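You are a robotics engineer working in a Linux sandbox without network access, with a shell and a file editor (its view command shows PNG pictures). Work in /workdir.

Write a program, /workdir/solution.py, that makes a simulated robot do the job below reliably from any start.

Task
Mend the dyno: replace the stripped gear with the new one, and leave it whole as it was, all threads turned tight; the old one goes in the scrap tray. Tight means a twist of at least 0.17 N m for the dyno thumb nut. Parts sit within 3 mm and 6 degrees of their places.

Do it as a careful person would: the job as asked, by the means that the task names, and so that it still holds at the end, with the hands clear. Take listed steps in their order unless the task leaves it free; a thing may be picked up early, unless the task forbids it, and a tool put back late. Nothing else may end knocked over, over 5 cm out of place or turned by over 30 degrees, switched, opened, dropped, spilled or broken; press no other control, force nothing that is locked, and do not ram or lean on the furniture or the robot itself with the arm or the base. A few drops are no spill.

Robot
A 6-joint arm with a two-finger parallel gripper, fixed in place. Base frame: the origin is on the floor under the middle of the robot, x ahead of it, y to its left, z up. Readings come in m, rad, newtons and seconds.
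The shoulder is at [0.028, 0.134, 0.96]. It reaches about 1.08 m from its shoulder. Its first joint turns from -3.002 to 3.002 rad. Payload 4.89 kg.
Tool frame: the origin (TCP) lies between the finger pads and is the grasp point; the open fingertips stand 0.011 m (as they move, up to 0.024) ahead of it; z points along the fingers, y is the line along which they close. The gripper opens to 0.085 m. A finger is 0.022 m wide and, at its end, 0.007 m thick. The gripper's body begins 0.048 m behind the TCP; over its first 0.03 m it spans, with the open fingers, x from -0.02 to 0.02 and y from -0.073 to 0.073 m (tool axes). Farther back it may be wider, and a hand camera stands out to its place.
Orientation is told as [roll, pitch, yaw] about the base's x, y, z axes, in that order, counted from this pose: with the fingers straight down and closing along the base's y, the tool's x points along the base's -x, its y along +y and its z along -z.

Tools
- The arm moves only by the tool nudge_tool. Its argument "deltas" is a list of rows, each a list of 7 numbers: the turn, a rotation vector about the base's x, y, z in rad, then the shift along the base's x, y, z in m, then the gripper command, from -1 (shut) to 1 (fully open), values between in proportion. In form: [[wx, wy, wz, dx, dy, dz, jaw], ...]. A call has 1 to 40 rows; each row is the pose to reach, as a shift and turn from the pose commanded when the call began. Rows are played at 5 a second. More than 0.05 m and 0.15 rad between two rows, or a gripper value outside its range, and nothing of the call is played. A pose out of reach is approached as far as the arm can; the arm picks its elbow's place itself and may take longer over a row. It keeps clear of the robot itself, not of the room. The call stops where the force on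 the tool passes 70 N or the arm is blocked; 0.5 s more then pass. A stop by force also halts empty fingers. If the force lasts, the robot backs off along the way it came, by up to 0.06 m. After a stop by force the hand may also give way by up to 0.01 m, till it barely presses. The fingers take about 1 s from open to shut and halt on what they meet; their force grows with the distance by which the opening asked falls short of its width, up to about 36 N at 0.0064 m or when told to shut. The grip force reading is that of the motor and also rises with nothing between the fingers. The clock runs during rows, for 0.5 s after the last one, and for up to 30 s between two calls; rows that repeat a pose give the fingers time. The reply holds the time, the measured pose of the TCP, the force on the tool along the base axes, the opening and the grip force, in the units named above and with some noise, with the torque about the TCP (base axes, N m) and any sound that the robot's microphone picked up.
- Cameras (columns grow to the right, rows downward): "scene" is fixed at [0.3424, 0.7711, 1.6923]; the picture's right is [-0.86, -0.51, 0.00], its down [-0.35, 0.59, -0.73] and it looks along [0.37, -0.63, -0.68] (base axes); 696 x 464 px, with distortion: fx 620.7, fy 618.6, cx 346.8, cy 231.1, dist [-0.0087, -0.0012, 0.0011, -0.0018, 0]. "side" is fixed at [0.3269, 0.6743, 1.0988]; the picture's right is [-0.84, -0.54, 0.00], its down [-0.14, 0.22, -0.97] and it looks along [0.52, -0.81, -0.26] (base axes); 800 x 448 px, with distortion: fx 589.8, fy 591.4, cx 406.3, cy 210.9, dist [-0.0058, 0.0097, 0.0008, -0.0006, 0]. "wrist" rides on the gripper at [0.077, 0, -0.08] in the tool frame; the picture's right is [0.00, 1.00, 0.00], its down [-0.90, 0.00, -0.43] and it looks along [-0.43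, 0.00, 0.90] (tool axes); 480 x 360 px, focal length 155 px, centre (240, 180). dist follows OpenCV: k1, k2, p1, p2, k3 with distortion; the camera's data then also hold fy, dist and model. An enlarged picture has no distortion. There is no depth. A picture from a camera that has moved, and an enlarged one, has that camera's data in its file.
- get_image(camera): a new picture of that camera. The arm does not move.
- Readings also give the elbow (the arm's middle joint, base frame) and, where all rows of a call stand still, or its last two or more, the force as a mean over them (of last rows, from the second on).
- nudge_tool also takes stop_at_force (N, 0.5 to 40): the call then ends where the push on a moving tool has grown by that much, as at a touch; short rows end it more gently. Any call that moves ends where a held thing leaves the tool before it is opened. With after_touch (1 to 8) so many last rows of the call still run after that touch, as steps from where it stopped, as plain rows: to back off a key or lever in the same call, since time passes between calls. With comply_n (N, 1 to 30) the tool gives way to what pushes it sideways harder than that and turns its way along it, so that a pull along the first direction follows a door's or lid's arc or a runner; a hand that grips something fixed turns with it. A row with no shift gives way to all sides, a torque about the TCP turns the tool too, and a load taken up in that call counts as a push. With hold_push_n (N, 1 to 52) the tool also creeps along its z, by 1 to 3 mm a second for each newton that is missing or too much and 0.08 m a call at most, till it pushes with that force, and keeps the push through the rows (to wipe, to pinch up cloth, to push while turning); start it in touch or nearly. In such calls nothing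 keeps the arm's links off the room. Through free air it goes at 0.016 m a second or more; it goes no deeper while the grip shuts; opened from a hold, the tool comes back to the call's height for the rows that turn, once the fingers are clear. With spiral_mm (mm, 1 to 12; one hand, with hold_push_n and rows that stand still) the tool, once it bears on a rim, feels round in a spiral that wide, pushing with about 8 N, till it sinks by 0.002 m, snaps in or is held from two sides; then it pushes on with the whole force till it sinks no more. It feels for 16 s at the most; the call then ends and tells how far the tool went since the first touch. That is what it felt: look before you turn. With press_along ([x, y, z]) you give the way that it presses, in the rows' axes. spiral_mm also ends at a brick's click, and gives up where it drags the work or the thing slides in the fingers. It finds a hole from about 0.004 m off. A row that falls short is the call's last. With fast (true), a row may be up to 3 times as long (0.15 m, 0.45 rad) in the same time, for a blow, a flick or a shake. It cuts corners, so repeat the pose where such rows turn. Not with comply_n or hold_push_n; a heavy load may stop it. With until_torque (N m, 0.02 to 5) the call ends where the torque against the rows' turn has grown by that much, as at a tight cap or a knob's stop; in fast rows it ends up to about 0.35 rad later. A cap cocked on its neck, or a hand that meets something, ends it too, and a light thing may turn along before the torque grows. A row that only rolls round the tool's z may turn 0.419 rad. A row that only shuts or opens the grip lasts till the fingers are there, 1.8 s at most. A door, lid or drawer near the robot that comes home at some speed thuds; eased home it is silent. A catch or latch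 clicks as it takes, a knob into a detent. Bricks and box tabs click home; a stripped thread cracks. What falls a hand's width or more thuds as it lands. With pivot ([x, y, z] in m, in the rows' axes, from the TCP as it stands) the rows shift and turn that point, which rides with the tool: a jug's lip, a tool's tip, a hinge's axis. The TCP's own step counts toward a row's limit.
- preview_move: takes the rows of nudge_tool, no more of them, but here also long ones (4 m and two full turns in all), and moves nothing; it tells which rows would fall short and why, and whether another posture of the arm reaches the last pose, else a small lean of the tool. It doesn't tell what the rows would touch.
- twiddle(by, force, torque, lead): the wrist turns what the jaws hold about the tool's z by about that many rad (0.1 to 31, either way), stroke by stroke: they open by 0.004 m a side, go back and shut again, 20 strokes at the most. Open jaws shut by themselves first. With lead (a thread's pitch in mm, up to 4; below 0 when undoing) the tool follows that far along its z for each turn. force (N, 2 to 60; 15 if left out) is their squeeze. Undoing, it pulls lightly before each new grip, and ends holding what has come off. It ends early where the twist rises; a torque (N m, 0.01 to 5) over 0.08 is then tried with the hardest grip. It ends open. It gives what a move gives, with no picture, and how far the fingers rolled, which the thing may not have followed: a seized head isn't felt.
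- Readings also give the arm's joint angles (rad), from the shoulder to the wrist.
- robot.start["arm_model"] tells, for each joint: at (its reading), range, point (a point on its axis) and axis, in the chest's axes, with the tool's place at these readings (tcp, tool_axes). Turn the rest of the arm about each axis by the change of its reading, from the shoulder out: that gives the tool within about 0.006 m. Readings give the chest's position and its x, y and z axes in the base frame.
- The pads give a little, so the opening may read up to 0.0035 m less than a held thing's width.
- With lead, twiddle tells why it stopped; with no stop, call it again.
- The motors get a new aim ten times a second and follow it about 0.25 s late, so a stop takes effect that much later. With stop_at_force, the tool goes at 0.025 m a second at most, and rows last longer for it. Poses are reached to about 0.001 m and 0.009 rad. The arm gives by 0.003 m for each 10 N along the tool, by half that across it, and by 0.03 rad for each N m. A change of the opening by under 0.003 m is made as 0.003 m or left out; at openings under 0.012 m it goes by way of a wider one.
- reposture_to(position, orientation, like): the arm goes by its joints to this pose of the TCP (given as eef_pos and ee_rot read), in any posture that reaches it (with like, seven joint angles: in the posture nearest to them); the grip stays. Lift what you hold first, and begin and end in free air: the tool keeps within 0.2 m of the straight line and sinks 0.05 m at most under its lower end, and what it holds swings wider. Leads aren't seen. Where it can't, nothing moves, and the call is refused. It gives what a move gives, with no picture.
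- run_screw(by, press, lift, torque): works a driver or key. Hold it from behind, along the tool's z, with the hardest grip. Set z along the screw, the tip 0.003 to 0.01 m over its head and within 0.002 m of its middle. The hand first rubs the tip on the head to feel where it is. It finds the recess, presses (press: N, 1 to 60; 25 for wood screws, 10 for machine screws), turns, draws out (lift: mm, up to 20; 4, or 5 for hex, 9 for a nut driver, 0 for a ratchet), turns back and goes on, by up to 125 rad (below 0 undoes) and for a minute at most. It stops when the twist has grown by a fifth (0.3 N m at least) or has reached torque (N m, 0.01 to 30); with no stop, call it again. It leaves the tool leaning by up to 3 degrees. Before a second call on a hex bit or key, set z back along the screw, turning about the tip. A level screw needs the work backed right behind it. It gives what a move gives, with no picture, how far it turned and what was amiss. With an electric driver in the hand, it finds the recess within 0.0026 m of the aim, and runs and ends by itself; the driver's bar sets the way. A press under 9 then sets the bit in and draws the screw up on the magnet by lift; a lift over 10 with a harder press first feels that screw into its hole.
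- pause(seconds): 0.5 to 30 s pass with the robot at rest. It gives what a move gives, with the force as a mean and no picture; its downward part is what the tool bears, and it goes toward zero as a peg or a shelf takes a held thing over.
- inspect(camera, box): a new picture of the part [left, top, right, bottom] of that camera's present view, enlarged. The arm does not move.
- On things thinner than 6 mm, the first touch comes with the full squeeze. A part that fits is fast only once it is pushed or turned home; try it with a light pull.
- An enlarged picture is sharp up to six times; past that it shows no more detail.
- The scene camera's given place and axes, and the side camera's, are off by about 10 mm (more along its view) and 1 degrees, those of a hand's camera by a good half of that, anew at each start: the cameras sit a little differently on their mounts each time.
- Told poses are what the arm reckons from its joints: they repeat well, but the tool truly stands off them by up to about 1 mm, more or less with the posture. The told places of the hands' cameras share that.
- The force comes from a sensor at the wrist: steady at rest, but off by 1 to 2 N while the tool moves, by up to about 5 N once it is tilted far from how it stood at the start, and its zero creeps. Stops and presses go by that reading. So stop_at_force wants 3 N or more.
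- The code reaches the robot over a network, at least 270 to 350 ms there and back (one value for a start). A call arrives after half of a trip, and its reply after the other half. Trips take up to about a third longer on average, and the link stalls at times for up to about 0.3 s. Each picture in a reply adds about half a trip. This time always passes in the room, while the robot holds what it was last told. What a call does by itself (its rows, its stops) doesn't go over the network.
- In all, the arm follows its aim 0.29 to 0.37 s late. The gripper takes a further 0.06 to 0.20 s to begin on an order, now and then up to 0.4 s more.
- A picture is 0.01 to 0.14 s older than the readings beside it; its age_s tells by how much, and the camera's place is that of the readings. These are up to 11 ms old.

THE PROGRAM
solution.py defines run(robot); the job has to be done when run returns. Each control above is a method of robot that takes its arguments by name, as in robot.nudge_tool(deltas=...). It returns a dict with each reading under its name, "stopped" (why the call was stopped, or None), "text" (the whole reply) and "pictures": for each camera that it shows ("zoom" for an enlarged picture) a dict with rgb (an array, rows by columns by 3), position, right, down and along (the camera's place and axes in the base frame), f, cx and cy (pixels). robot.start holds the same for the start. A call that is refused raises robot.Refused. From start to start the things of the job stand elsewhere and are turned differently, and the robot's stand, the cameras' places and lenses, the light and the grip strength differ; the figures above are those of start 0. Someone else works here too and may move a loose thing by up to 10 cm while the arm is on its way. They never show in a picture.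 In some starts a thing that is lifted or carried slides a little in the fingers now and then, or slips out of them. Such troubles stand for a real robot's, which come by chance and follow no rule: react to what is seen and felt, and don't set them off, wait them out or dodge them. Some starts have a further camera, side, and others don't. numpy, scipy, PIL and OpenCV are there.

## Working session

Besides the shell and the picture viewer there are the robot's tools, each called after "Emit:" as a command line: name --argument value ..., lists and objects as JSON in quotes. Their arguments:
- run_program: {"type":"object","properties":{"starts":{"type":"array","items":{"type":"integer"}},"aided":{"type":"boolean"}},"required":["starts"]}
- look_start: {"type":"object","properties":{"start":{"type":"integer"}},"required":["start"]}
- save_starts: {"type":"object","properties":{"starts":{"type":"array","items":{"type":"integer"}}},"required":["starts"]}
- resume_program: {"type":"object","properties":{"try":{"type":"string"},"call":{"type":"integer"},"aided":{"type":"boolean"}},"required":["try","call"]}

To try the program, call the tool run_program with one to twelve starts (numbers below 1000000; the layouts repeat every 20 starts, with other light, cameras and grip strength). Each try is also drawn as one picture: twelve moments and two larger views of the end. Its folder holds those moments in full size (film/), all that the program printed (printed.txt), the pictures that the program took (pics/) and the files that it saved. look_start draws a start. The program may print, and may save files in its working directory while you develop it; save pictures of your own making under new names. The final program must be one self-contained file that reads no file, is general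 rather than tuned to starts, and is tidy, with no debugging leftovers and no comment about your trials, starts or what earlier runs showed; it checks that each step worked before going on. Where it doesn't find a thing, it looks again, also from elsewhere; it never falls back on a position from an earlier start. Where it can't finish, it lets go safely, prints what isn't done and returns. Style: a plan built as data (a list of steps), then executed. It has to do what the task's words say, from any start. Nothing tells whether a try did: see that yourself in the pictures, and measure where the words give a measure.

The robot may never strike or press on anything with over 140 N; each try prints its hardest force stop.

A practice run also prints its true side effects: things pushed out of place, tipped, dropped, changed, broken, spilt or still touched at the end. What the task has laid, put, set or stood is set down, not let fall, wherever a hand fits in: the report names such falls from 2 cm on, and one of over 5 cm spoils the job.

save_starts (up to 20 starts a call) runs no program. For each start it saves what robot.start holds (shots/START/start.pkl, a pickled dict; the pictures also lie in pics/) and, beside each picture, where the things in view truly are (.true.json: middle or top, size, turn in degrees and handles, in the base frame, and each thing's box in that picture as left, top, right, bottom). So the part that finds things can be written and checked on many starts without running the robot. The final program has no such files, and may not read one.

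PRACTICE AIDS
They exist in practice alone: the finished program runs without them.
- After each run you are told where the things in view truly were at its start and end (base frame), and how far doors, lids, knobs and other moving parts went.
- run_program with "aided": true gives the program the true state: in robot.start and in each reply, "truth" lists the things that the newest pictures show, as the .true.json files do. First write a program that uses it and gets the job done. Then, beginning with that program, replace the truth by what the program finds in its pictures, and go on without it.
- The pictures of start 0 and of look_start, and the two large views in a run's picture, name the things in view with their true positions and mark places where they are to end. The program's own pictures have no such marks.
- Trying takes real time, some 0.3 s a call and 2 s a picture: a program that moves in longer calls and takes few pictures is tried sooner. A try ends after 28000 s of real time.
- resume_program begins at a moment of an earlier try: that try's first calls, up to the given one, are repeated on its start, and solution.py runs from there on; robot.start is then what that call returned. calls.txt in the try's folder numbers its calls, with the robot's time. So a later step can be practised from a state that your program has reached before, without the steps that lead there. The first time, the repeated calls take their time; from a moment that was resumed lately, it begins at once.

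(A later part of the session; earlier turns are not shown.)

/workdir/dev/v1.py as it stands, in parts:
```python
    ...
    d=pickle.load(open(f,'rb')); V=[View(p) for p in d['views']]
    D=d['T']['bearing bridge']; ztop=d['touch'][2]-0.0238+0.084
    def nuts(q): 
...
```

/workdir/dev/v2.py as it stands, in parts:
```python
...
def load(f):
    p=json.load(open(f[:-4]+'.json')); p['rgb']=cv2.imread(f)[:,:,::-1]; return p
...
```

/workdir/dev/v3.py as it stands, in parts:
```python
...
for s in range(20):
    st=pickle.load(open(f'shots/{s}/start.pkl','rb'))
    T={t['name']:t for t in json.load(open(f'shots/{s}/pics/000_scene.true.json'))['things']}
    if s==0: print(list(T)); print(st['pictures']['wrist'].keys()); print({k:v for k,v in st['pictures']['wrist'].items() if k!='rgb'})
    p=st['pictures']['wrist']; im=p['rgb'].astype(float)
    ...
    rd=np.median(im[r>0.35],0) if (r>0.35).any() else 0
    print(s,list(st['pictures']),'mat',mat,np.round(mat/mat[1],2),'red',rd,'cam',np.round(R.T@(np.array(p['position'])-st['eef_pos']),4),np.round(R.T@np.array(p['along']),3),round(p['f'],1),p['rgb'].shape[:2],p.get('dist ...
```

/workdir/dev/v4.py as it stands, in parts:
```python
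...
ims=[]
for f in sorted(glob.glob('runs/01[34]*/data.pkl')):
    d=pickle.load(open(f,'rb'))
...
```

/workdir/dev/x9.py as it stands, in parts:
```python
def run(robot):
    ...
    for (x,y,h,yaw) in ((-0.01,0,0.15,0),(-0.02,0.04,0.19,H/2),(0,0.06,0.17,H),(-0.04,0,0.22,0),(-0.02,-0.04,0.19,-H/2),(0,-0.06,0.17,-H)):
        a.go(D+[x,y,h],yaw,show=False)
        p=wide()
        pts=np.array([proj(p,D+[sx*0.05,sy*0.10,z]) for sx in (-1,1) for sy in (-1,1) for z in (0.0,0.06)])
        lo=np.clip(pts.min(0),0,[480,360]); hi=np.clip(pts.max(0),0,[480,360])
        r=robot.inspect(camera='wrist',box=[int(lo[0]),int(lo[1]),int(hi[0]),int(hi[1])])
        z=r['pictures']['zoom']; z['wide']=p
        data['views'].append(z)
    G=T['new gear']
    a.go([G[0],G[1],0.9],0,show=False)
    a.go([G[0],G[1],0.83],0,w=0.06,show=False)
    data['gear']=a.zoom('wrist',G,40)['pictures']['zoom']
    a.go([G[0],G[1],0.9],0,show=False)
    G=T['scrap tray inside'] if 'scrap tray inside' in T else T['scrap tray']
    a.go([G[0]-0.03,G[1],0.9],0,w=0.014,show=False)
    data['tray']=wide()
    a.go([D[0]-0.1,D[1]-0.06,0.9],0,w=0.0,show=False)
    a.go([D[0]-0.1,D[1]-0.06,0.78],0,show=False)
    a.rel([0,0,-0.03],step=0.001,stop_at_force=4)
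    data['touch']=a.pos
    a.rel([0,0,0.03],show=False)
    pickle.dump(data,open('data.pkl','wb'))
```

View /workdir/dev/a.jpg

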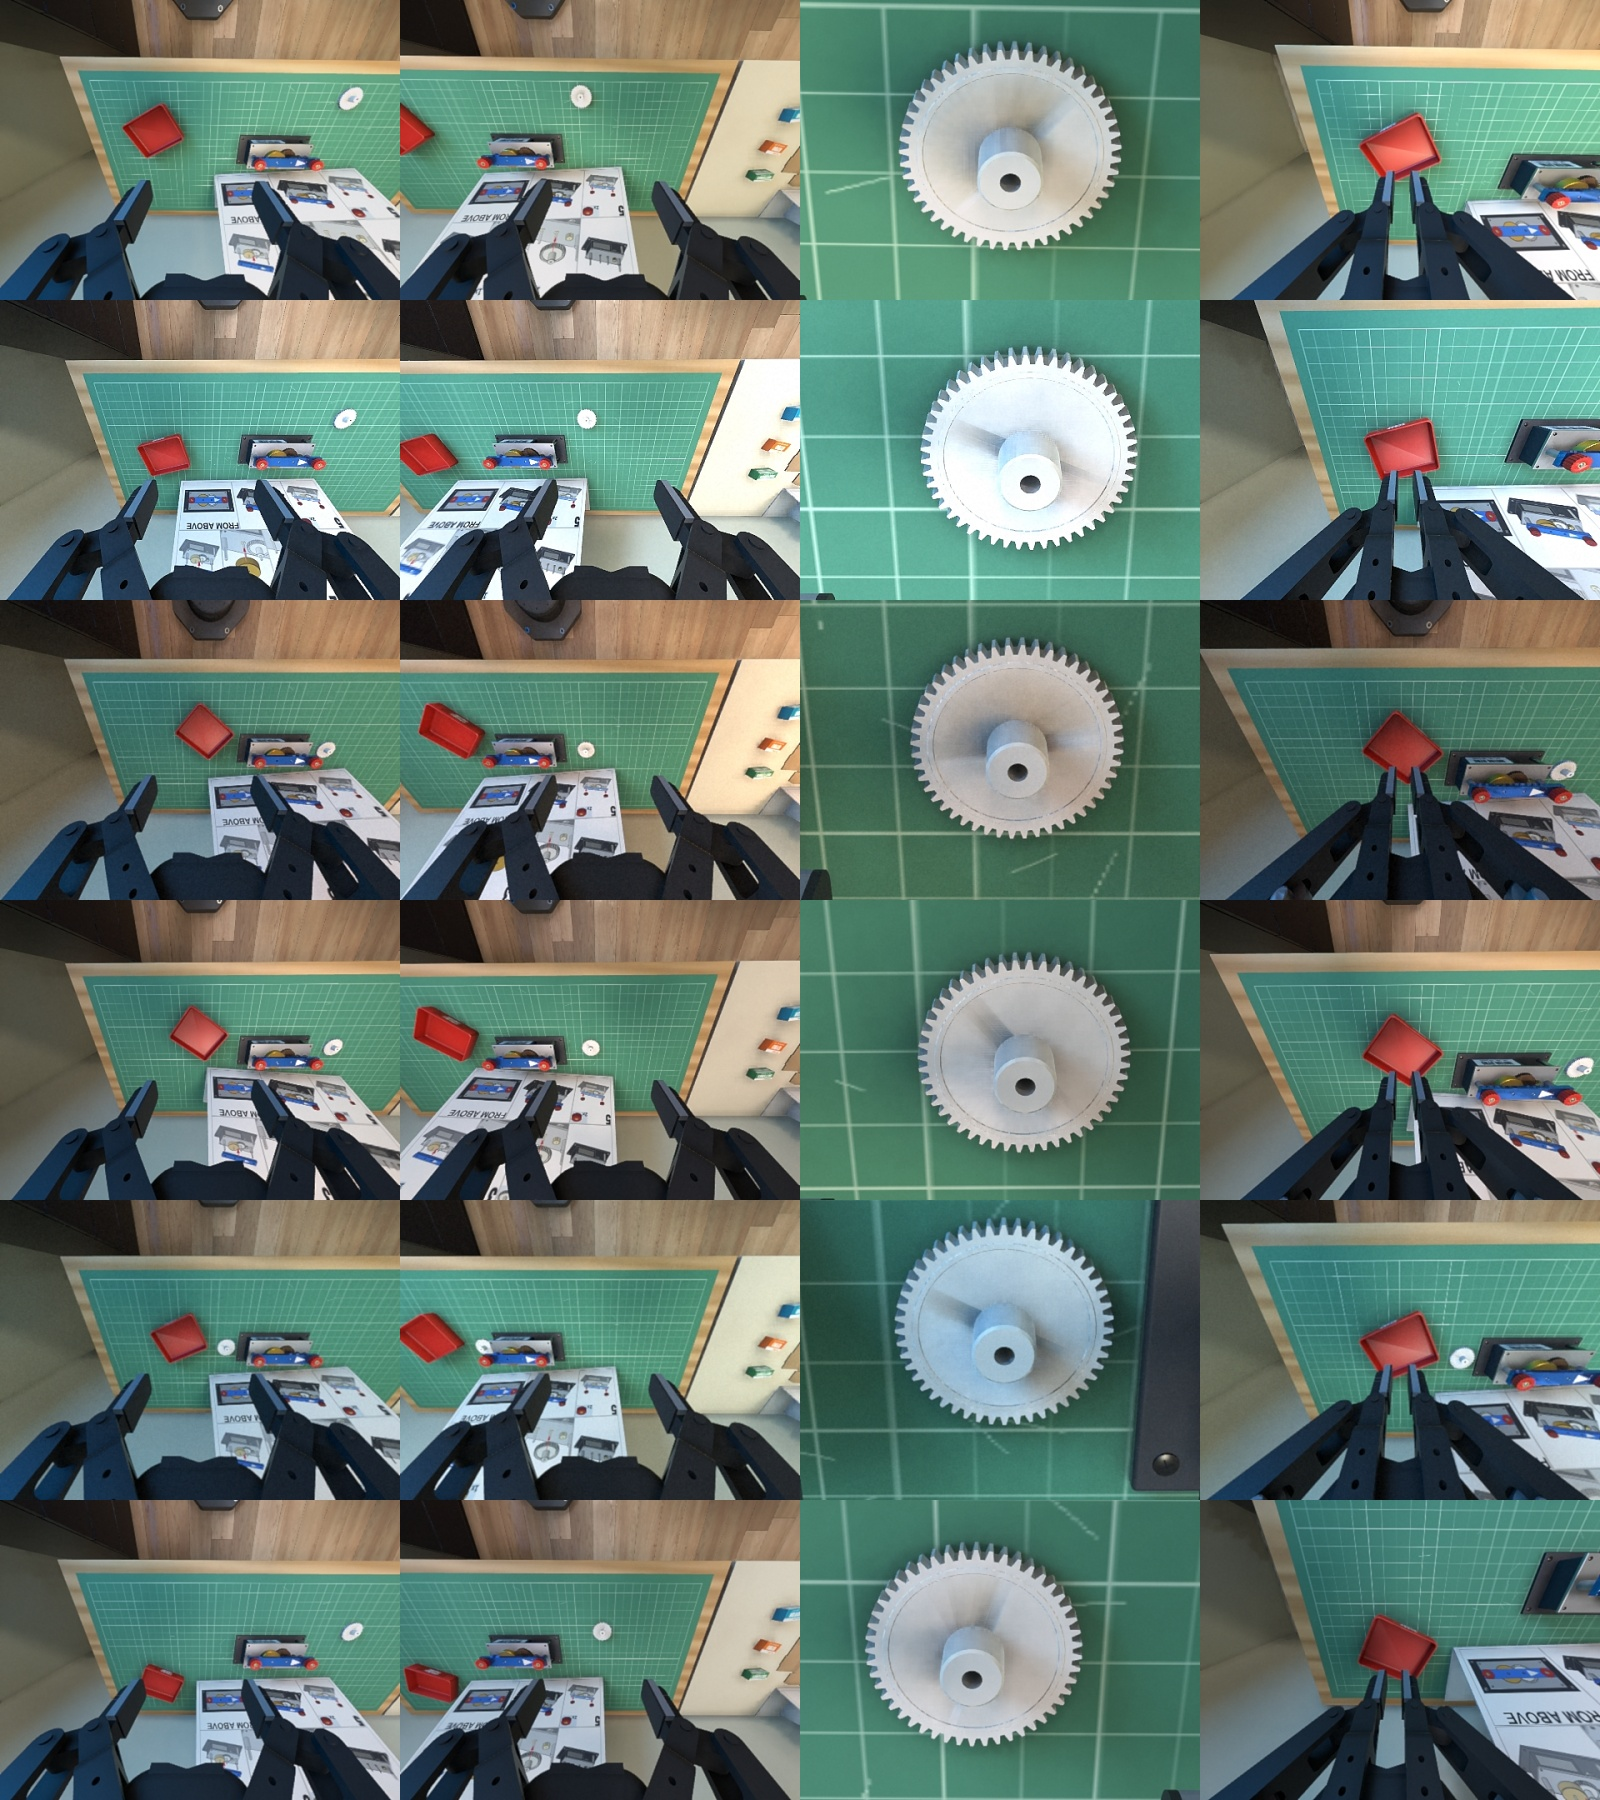

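```bash
mkdir -p /workdir/dev/src; cd /workdir/dev/src
cat > a_head.py <<'E'
"""Replace the stripped gear of the motor dyno.

The hand camera finds the dyno and is calibrated on its two thumb nuts. The dyno is then
taken apart onto free spots of the mat, the old gear is laid in the scrap tray, and the dyno
is built up again with the new gear. Every part is looked for afresh before it is picked up.

Poses are 4 x 4 matrices in the base frame. The hand's frame has z up, y along the closing
line and x pointing away from its camera. A part's frame lies in the middle of its underside;
the x of the bridge and of the dyno runs along the bridge's arrow. Units: m, rad, N.
"""
from dataclasses import dataclass

import cv2
import numpy as np
from scipy.optimize import least_squares
from scipy.spatial.transform import Rotation

QUARTER = np.pi / 2
UP = np.array([0.0, 0.0, 1.0])

BENCH_HEIGHT = 0.74     # first guess only: the height is then seen and felt
OVERVIEW = 0.33         # hand heights over the table: clear of the instruction card,
TRAVEL = 0.135          # and clear of the dyno with a part in the fingers
FINGERTIP = 0.0238      # shut fingertips ahead of the grasp point
FULL_OPENING = 0.085

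STUD = 0.065            # studs from the dyno's middle
STUD_TOP = 0.0845
PITCH = 0.001
THREAD_TURNS = 6
TIGHT = 0.17            # N m
ATTEMPTS = 6


class Trouble(Exception):
    """A step did not work out; it may be tried again."""


# ---------------------------------------------------------------- geometry

def pose(position, yaw=0.0):
    matrix = np.eye(4)
    matrix[:3, :3] = Rotation.from_rotvec(UP * yaw).as_matrix()
    matrix[:3, 3] = position
    return matrix


def place(matrix):
    return matrix[:3, 3].copy()


def heading(matrix):
    return np.arctan2(matrix[1, 0], matrix[0, 0])


def lean(matrix):
    return np.arccos(np.clip(matrix[2, 2], -1, 1))


def apply(matrix, points):
    return np.asarray(points) @ matrix[:3, :3].T + matrix[:3, 3]


def shifted(matrix, shift):
    return pose(shift) @ matrix


def wrap(angle):
    return (angle + np.pi) % (2 * np.pi) - np.pi


def apart(a, b):
    """Level distance between two points."""
    return np.hypot(a[0] - b[0], a[1] - b[1])


def level_grid(centre, half, step):
    ticks = np.arange(-round(half / step), round(half / step) + 1) * step
    x, y = np.meshgrid(ticks, ticks, indexing="ij")
    return np.stack([x, y, 0 * x], -1) + centre


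# ---------------------------------------------------------------- the parts

def circle(radius, height, count, x=0.0):
    """Edge samples, each a point and its tangent."""
    a = np.linspace(0, 2 * np.pi, count, endpoint=False)
    return np.stack([x + radius * np.cos(a), radius * np.sin(a), height + 0 * a,
                     -np.sin(a), np.cos(a), 0 * a], -1)


def line(start, end, height, count):
    start, end = np.array([*start, height]), np.array([*end, height])
    tangent = (end - start) / np.linalg.norm(end - start)
    return np.hstack([np.linspace(start, end, count + 2)[1:-1], np.tile(tangent, (count, 1))])


@dataclass(frozen=True, eq=False)
class Shape:
    colour: str
    radius: float       # half its width
    reach: float        # half the length of its straight middle piece; 0 if it is round
    height: float
    width: float        # where the fingers take it
    opening: float      # of the fingers on their way to it
    grip: float         # grasp point over its underside
    edges: np.ndarray


NUT = Shape("red", 0.0125, 0, 0.013, 0.0253, 0.04, 0.0255,
            np.vstack([circle(0.0044, 0.013, 48), circle(0.00315, 0.013, 24), circle(0.012, 0.013, 24)]))
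GEAR_EDGES = np.vstack([circle(0.00225, 0.019, 32), circle(0.00635, 0.019, 32),
                        circle(0.02275, 0.006, 41), circle(0.0249, 0.006, 43)])
NEW_GEAR = Shape("white", 0.025, 0, 0.019, 0.0138, 0.03, 0.0328, GEAR_EDGES)
OLD_GEAR = Shape("brown", 0.025, 0, 0.019, 0.0135, 0.03, 0.0328, GEAR_EDGES)
FLYWHEEL = Shape("brass", 0.0235, 0, 0.019, 0.0472, 0.065, 0.0317,
                 np.vstack([circle(0.0022, 0.019, 32), circle(0.0232, 0.019, 72)]))
BRIDGE = Shape("blue", 0.012, 0.066, 0.008, 0.024, 0.04, 0.0248, np.vstack(
    [line((-0.077, y), (0.077, y), 0.008, 30) for y in (-0.012, 0.012)]
    + [line((0.025, y), (0.047, 0), 0.008, 10) for y in (-0.008, 0.008)]
    + [line((0.025, -0.008), (0.025, 0.008), 0.008, 10)]
    + [circle(0.0033, 0.008, 20, x) for x in (-STUD, STUD)]
    + [circle(0.0022, 0.008, 16, x) for x in (-0.02, 0.014)]))
TRAY = Shape("red", 0.055, 0.01, 0.028, 0, 0, 0, None)
TRAY_FLOOR = 0.004


@dataclass(frozen=True, eq=False)
class Part:
    name: str
    shape: Shape
    seat: tuple         # its place on the dyno: along the arrow, and over the table
    crosswise: bool     # on the dyno the fingers close across the bridge's line
    aside: tuple        # where it is best laid down: along the arrow, and toward the robot


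FIRST_NUT = Part("thumb nut at the arrow's tip", NUT, (STUD, 0.071), False, (0.135, 0.095))
SECOND_NUT = Part("thumb nut at the arrow's tail", NUT, (-STUD, 0.071), False, (-0.135, 0.095))
BEARING_BRIDGE = Part("bearing bridge", BRIDGE, (0.0, 0.063), True, (0.0, 0.1))
BRASS_FLYWHEEL = Part("flywheel", FLYWHEEL, (-0.02, 0.043), True, (0.17, 0.03))
STRIPPED_GEAR = Part("stripped gear", OLD_GEAR, (0.014, 0.043), True, (-0.17, 0.03))
SPARE_GEAR = Part("new gear", NEW_GEAR, (0.014, 0.043), True, (0.17, 0.03))


E
cat > b_vision.py <<'E'
# ---------------------------------------------------------------- seeing

class View:
    """A picture with its camera; mount is a correction (shift, turn) in the camera's axes."""

    def __init__(self, picture, mount=np.zeros(6)):
        self.rgb = picture["rgb"].astype(np.float32)
        u, _, vt = np.linalg.svd(np.array([picture[k] for k in ("right", "down", "along")], float))
        self.told_axes = u @ vt
        self.told_position = np.array(picture["position"], float)
        self.focal = picture["f"]
        self.centre = np.array([picture["cx"], picture["cy"]]) - 0.5
        self.correct(mount)

    def correct(self, mount):
        self.position = self.told_position + self.told_axes.T @ mount[:3]
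        self.axes = Rotation.from_rotvec(mount[3:]).as_matrix() @ self.told_axes

    def project(self, points):
        local = (points - self.position) @ self.axes.T
        return self.centre + self.focal * local[..., :2] / np.maximum(local[..., 2:], 1e-3)

    def sample(self, points, image=None):
        """The picture's values at a 2-D array of points; zero outside the picture."""
        pixels = np.clip(self.project(points), -1e4, 1e4).astype(np.float32)
        return cv2.remap(self.rgb if image is None else image, pixels, None, cv2.INTER_LINEAR)

    def slide(self, point, height):
        """The point at that height on the same line of sight."""
        sight = point - self.position
        return self.position + sight * (height - self.position[2]) / sight[2]

    def edge_field(self, blur):
        """Per pixel the doubled direction of the colour gradient, of length 0 to 1."""
        smooth = cv2.GaussianBlur(np.sqrt(self.rgb + 10), (0, 0), blur)
        gy, gx = np.gradient(smooth * blur, axis=(0, 1))
        field = np.stack([(gx * gx - gy * gy).sum(-1), 2 * (gx * gy).sum(-1)], -1)
        strength = np.sqrt(np.linalg.norm(field, axis=-1, keepdims=True)) + 1e-6
        return (field / (strength * (strength + 0.6))).astype(np.float32)


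def tint(rgb, colour):
    """How far each pixel has the colour, from 0 to 1."""
    def rise(value, low, high):
        return np.clip((value - low) / (high - low), 0, 1)

    r, g, b = rgb[..., 0], rgb[..., 1], rgb[..., 2]
    reddish, bluish = (r - g) / (r + g + 20), (b - g) / (b + g + 20)
    if colour == "red":
        return rise(reddish, 0.14, 0.28) * rise(bluish, -0.25, -0.17)
    if colour == "blue":
        return rise(bluish, 0.06, 0.16) * rise(b - r, 35, 65)
    if colour == "brass":
        return rise(-bluish, 0.18, 0.28) * rise(reddish, -0.08, -0.02) * rise(-reddish, -0.3, -0.22)
    if colour == "brown":
        return rise(reddish, 0.0, 0.05) * rise(-reddish, -0.3, -0.22) * rise(-g, -125, -100)
    if colour == "white":
        return rise(-abs(reddish), -0.19, -0.13) * rise(bluish, -0.13, -0.08) * rise(r, 85, 115)
    return rise(-reddish, 0.09, 0.17) * rise(-bluish, -0.05, -0.01) * rise(g, 30, 50)


def disc(radius, step):
    size = 2 * int(round(radius / step)) + 1
    return cv2.getStructuringElement(cv2.MORPH_ELLIPSE, (size, size))


def bare_mat(view, grid):
    """Where the level grid shows the green mat; its printed lines count as mat."""
    step = grid[1, 0, 0] - grid[0, 0, 0]
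    green = (tint(view.sample(grid), "green") > 0.5).astype(np.uint8)
    return cv2.morphologyEx(green, cv2.MORPH_CLOSE, disc(0.004, step)) > 0


def patches(view, shape, centre, half):
    """Patches of the shape's colour and size that lie on the mat, as poses at the centre's height."""
    step = 0.0015
    grid = level_grid(centre + UP * shape.height * 0.6, half, step)
    mask = (tint(view.sample(grid), shape.colour) > 0.5).astype(np.uint8)
    mask = cv2.morphologyEx(mask, cv2.MORPH_OPEN, disc(0.0015 if shape.reach else 0.003, step))
    mask = cv2.morphologyEx(mask, cv2.MORPH_CLOSE, disc(0.0045, step))
    mat = bare_mat(view, grid)
    footprint = np.pi * shape.radius ** 2 + 4 * shape.radius * shape.reach
    count, labels, stats, _ = cv2.connectedComponentsWithStats(mask)
    found = []
    for label in range(1, count):
        if not 0.4 < stats[label, cv2.CC_STAT_AREA] * step ** 2 / footprint < 2.8:
            continue
        patch = (labels == label).astype(np.uint8)
        border = cv2.dilate(patch, disc(0.015, step)) > cv2.dilate(patch, disc(0.006, step))
        corners = cv2.boxPoints(cv2.minAreaRect(np.argwhere(patch).astype(np.float32))) * step
        short, long = sorted((corners[1] - corners[0], corners[2] - corners[1]), key=np.linalg.norm)
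        length = np.linalg.norm(long) / (2 * (shape.radius + shape.reach))
        if mat[border].mean() > 0.35 and 0.6 < length < 1.7:
            middle = grid[0, 0, :2] + corners.mean(0)
            found.append(pose([*middle, centre[2]], np.arctan2(long[1], long[0])))
    return found


def fit_edges(view, shape, guess, spans):
    """Match the shape's edges to the picture; returns the best pose and its score (0 to 1).

    spans bound the search, in the guess's axes: shifts along x, y and the line of sight,
    then turns about x, y and z through the middle of the part's top.
    """
    top = UP * shape.height
    points, tangents = shape.edges[:, :3] - top, shape.edges[:, 3:]
    pivot = apply(guess, top)
    sight = view.position - pivot
    directions = np.stack([guess[:3, 0], guess[:3, 1], sight / sight[2]])
    pixel = np.linalg.norm(sight) / view.focal
    size = shape.radius + shape.reach
    units = np.array([1, 1, np.linalg.norm(sight) / size / 2, 1.5 / size, 1.5 / size, 1 / size])
    spans = np.array(spans, float)

    def score(trials, field):
        turns = guess[:3, :3] @ Rotation.from_rotvec(trials[:, 3:]).as_matrix()
        world = (turns @ points.T).transpose(0, 2, 1) + (pivot + trials[:, :3] @ directions)[:, None]
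        middle = len(trials) // 2
        along = view.project(world[middle] + 1e-4 * tangents @ turns[middle].T) - view.project(world[middle])
        angle = 2 * np.arctan2(along[:, 1], along[:, 0])
        return -(view.sample(world, field) * np.stack([np.cos(angle), np.sin(angle)], -1)).sum(-1).mean(-1)

    def lattice(counts, step):
        ticks = [np.arange(-n, n + 1) * step * unit for n, unit in zip(counts, units)]
        return np.stack(np.meshgrid(*ticks, indexing="ij"), -1).reshape(-1, 6)

    step = 2 * pixel
    while np.prod(2 * np.ceil(spans / units / step) + 1) > 20000:
        step *= 1.1
    trials = lattice(np.ceil(spans / units / step), step)
    best = trials[score(trials, view.edge_field(max(1.5, 0.6 * step / pixel))).argmax()]
    field = view.edge_field(1.2)
    while step > 0.1 * pixel:
        step *= 0.7
        trials = best + lattice((spans > 0) * (2 if np.count_nonzero(spans) < 5 else 1), step)
        scores = score(trials, field)
        best = trials[scores.argmax()]
    result = np.eye(4)
    result[:3, :3] = guess[:3, :3] @ Rotation.from_rotvec(best[3:]).as_matrix()
    result[:3, 3] = pivot + best[:3] @ directions - result[:3, :3] @ top
    return result, scores.max()


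def nut_pairs(view, centre, half):
    """Likely dynos, best first: two red nuts with blue between them and the mat around."""
    step = 0.002
    grid = level_grid(centre, half, step)
    rgb = view.sample(grid)
    red, blue, mat = tint(rgb, "red"), tint(rgb, "blue"), tint(rgb, "green")
    inner, outer = disc(0.011, step).astype(np.float32), disc(0.03, step).astype(np.float32)
    spots = cv2.filter2D(red, -1, inner / inner.sum()) - cv2.filter2D(red, -1, outer / outer.sum())
    peaks = np.argwhere((spots > 0.15) & (spots == cv2.dilate(spots, disc(0.02, step))))
    pairs = []
    for i, a in enumerate(peaks):
        for b in peaks[:i]:
            misfit = abs(np.linalg.norm(a - b) * step / (2 * STUD) - 1)
            if misfit < 0.25:
                between = np.linspace(a, b, 20)[4:-4].astype(int)
                ring = (a + b) / 2 + circle(0.13, 0, 40)[:, :2] / step
                ring = np.clip(ring, 0, len(grid) - 1).astype(int)
                merit = (min(spots[tuple(a)], spots[tuple(b)]) * (1 - 2 * misfit)
                         * (0.3 + blue[tuple(between.T)].mean()) * mat[tuple(ring.T)].mean())
                pairs.append((merit, grid[tuple(a)], grid[tuple(b)]))
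    return sorted((pair for pair in pairs if pair[0] > 0.03), key=lambda pair: -pair[0])


def nut_top(view, near):
    """The middle of the nut's brass insert at the height of the given point, and its score."""
    step = 0.0005
    grid = level_grid(near, 0.032, step)
    radius = np.linalg.norm(level_grid(np.zeros(3), 0.011, step), axis=-1)
    knob, insert = (radius > 0.0053) & (radius < 0.0105), radius < 0.004
    match = cv2.filter2D(tint(view.sample(grid), "red"), -1,
                         (knob / knob.sum() - insert / insert.sum()).astype(np.float32))
    rough = grid[np.unravel_index(match.argmax(), match.shape)]
    fitted, _ = fit_edges(view, NUT, pose(rough - UP * NUT.height), (0.001, 0.001, 0, 0, 0, 0))
    return apply(fitted, UP * NUT.height), match.max()


def calibrate(views, dyno):
    """Fit the dyno's pose and the hand camera's mount to views of the two nuts."""
    def nuts(x):
        top = FIRST_NUT.seat[1] + NUT.height
        return apply(pose([x[0], x[1], dyno[2, 3]], x[2]), [[STUD, 0, top], [-STUD, 0, top]])

    def misfits(x):
        errors = []
        for view, index, pixel in sightings:
            view.correct(x[3:])
            nut = nuts(x)[index]
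            errors.extend((view.project(nut) - pixel) / view.focal * np.linalg.norm(nut - view.position))
        return np.r_[errors, x[3:6] * 0.02, x[6:] * 0.01] * 1000

    x = np.r_[dyno[:2, 3], heading(dyno), np.zeros(6)]
    for _ in range(2):
        sightings = []
        for view in views:
            view.correct(x[3:])
            for index, nut in enumerate(nuts(x)):
                top, match = nut_top(view, nut)
                if match > 0.35:
                    sightings.append((view, index, view.project(top)))
        if len(sightings) < 1.5 * len(views):
            raise Trouble("the nuts are not seen clearly")
        fit = least_squares(misfits, x, loss="soft_l1", f_scale=0.3)
        x = fit.x
    if np.median(abs(fit.fun)) > 0.35:
        raise Trouble("the views of the dyno do not agree")
    for view in views:
        view.correct(x[3:])
    return pose([x[0], x[1], dyno[2, 3]], x[2]), x[3:]


def arrow_first(views, frame, top):
    """The bridge's frame, turned round if its white arrow points the other way."""
    arrow = level_grid([0.031, 0, top], 0.003, 0.001)
    turned = frame @ pose([0, 0, 0], np.pi)
    return max((frame, turned), key=lambda way: sum(view.sample(apply(way, arrow))[..., 0].mean() for view in views))


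E
cat a_head.py b_vision.py > ../vis.py; cd /workdir
cat > dev/v5.py <<'E'
import sys,pickle,glob,json,time
sys.path.insert(0,'dev')
from vis import *
np.set_printoptions(precision=2,suppress=True,linewidth=170)
for s in range(20):
    st=pickle.load(open(f'shots/{s}/start.pkl','rb'))
    T={t['name']:t for t in json.load(open(f'shots/{s}/pics/000_scene.true.json'))['things']}
    D=np.array(T['bearing bridge']['centre']); out=[]
    for k,p in st['pictures'].items():
        pr=nut_pairs(View(p),np.array([0.7,0.1,0.82]),0.6)
        out.append(k+' '+' '.join('%.2f@%d'%(m,1e3*apart((a+b)/2,D)) for m,a,b in pr[:3]))
    print(s,' | '.join(out))
for f in sorted(glob.glob('runs/01[34]*/data.pkl')):
    d=pickle.load(open(f,'rb')); V=[View(p) for p in d['views']]
    D=d['T']['bearing bridge']; z=d['touch'][2]-0.0238; t=time.time()
    dy,m=calibrate(V,pose([D[0]+0.004,D[1]-0.005,z],-QUARTER+0.05))
    dy=arrow_first(V,dy,0.071)
    G=d['T']['new gear']; v=View(d['gear'],m)
    g,sc=fit_edges(v,NEW_GEAR,pose([G[0]+.003,G[1]-.004,z]),(.007,.007,0,0,0,0))
    g2,sc2=fit_edges(v,NEW_GEAR,g,(.002,.002,.006,0,.2,0))
    print(f[5:16],(place(dy)-D)[:2]*1e3,'%.1f'%((heading(dy)-QUARTER)*1e3),m*1e3,'gear',(place(g)-G)[:2]*1e3,'%.2f'%sc,(place(g2)-place(g))*1e3,'%.3f'%lean(g2),'%.1fs'%(time.time()-t))
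    for p in d['wide']:
        v=View(p,m); c=np.array([D[0],D[1],z])
        print('     gear',[np.round((place(q)-G)[:2]*1e3) for q in patches(v,NEW_GEAR,c,0.5)],'tray',[np.round((place(q)-d['T']['scrap tray inside'])[:2]*1e3) for q in patches(v,TRAY,c,0.5)],[len(patches(v,sh,c,0.5)) for sh in (NUT,BRIDGE,FLYWHEEL,OLD_GEAR)])
E
python3 dev/v5.py
```

```text
0 scene 0.42@5 0.08@247 0.07@248 | wrist 0.06@225 0.04@226 | side 0.15@4 0.07@190 0.06@172
1 scene 0.49@14 0.11@221 0.09@222 | wrist 0.41@3 0.07@243 0.06@244 | side 0.08@214 0.06@240 0.06@30
2 scene 0.19@29 0.08@179 0.06@176 | wrist 0.24@10 0.05@118 0.05@208 | side 0.23@16 0.06@272 0.05@268
3 scene 0.36@19 0.09@268 0.08@267 | wrist 0.05@240 | side 0.09@173 0.09@34 0.08@135
4 scene 0.39@21 0.11@319 0.10@320 | wrist 0.27@6 0.06@266 0.04@268 | side 0.18@24 0.06@179 0.06@106
5 scene 0.37@2 0.07@248 0.06@247 | wrist 0.17@5 0.05@188 0.04@107 | side 0.14@9 0.07@180 0.05@130
6 scene 0.27@30 0.10@319 0.07@313 | wrist 0.36@2 0.05@250 0.04@138 | side 0.28@17 0.08@210 0.07@198
7 scene 0.23@13 0.11@321 0.10@318 | wrist 0.10@188 0.08@191 0.06@214 | side 0.27@21 0.09@329 0.07@335
8 scene 0.43@16 0.09@356 0.08@358 | wrist 0.36@5 0.07@300 0.06@301 | side 0.25@38 0.08@220 0.07@219
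9 scene 0.39@29 0.06@241 0.06@258 | wrist 0.05@303 0.04@306 | side 0.10@25 0.07@18 0.05@118
10 scene 0.30@15 0.09@368 0.07@370 | wrist 0.39@5 0.06@273 0.03@277 | side 0.18@15 0.08@187 0.06@100
11 scene 0.36@25 0.08@360 0.07@359 | wrist 0.36@9 0.05@116 0.05@225 | side 0.27@36 0.07@214 0.05@212
12 scene 0.39@15 0.10@299 0.07@299 | wrist 0.20@6 0.05@192 0.04@107 | side 0.07@87 0.06@136 0.06@62
13 scene 0.35@10 0.11@350 0.08@347 | wrist 0.32@6 0.06@142 0.05@263 | side 0.19@8 0.07@286 0.07@241
14 scene 0.40@38 0.08@168 0.07@105 | wrist 0.21@11 0.06@135 0.05@252 | side 0.19@13 0.06@152 0.06@178
15 scene 0.31@9 0.11@353 0.10@351 | wrist 0.35@4 0.05@291 0.05@291 | side 0.27@10 0.09@208 0.08@232
16 scene 0.36@13 0.09@210 0.06@207 | wrist 0.30@12 0.05@261 0.04@259 | side 0.30@19 0.08@320 0.04@320
17 scene 0.39@30 0.08@277 0.07@280 | wrist 0.15@4 0.07@152 0.06@117 | side 0.19@5 0.13@23 0.09@149
18 scene 0.39@31 0.07@115 0.06@211 | wrist 0.41@9 0.06@272 0.05@274 | side 0.11@45 0.06@140 0.06@181
19 scene 0.26@20 0.26@21 0.09@160 | wrist 0.37@4 0.05@190 0.05@115 | side 0.17@17 0.10@287 0.08@282
013_start15 [-0.75 -0.78] -1.0 [-2.84 -1.84  6.23 -3.12 -3.39 10.51] gear [-1.07 -1.04] 0.34 [ 0.05  0.   -0.12] 0.001 0.9s
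     gear [array([-1., -4.])] tray [array([-3., -2.])] [1, 0, 0, 0]
     gear [array([-1., -8.])] tray [array([ 1., -2.])] [0, 0, 0, 0]
     gear [array([-1., -0.])] tray [array([20., 36.])] [0, 0, 0, 0]
014_start0/ [-0.74  0.19] 0.4 [-4.27 -2.15  2.54 -2.9   8.75  3.13] gear [-0.51  0.42] 0.32 [ 0.11 -0.   -0.29] 0.002 0.7s
     gear [array([-1., -2.])] tray [array([1., 1.])] [2, 1, 0, 0]
     gear [array([-1., -4.]), array([128., -95.])] tray [array([ 1., -0.])] [0, 0, 0, 0]
     gear [array([-2.,  2.])] tray [array([-0.,  4.])] [0, 1, 0, 0]
014_start19 [0.96 0.33] 1.8 [-2.99  0.94 -1.14 -2.78  4.34  3.87] gear [1.15 0.15] 0.33 [0. 0. 0.] 0.000 0.8s
     gear [array([-3., -3.])] tray [array([ 0., -1.])] [2, 0, 0, 0]
     gear [array([-3., -6.])] tray [array([3., 1.])] [0, 0, 0, 0]
     gear [array([-1.,  1.])] tray [array([ 0., -1.])] [0, 0, 0, 0]
014_start2/ [-1.11  0.56] 1.6 [-3.11 -2.94 -1.43 -8.98  4.64 -2.62] gear [-1.48  0.77] 0.31 [ 0.12 -0.03 -0.02] 0.008 0.8s
     gear [array([-3., -2.])] tray [array([-0., -2.])] [1, 0, 0, 0]
     gear [array([-4., -5.])] tray [array([2., 1.])] [0, 0, 0, 0]
     gear [array([-4.,  1.])] tray [array([-1., -2.])] [0, 0, 0, 0]
014_start7/ [ 0.01 -0.63] -0.1 [ 0.2   2.84  3.89  3.24  2.91 -0.15] gear [0.14 0.2 ] 0.34 [ 6.49  0.04 -6.76] 0.165 0.9s
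     gear [array([-2.,  3.])] tray [array([1., 0.])] [2, 0, 0, 0]
     gear [array([-3., -1.])] tray [array([ 3., -1.])] [0, 0, 0, 0]
     gear [] tray [array([-1.,  0.])] [0, 0, 0, 0]
014_start9/ [-0.6  -1.42] -1.0 [ 5.43 -2.02  1.39 -1.97 -1.95  1.56] gear [-0.86 -1.38] 0.31 [0.06 0.03 0.05] 0.007 0.8s
     gear [array([ -29., -688.]), array([-2., -6.])] tray [array([-2., -5.])] [2, 0, 0, 0]
     gear [array([ -2., -10.])] tray [array([ 0., -3.])] [0, 0, 0, 0]
     gear [array([-2., -2.])] tray [array([-2., -5.])] [0, 1, 0, 0]
```

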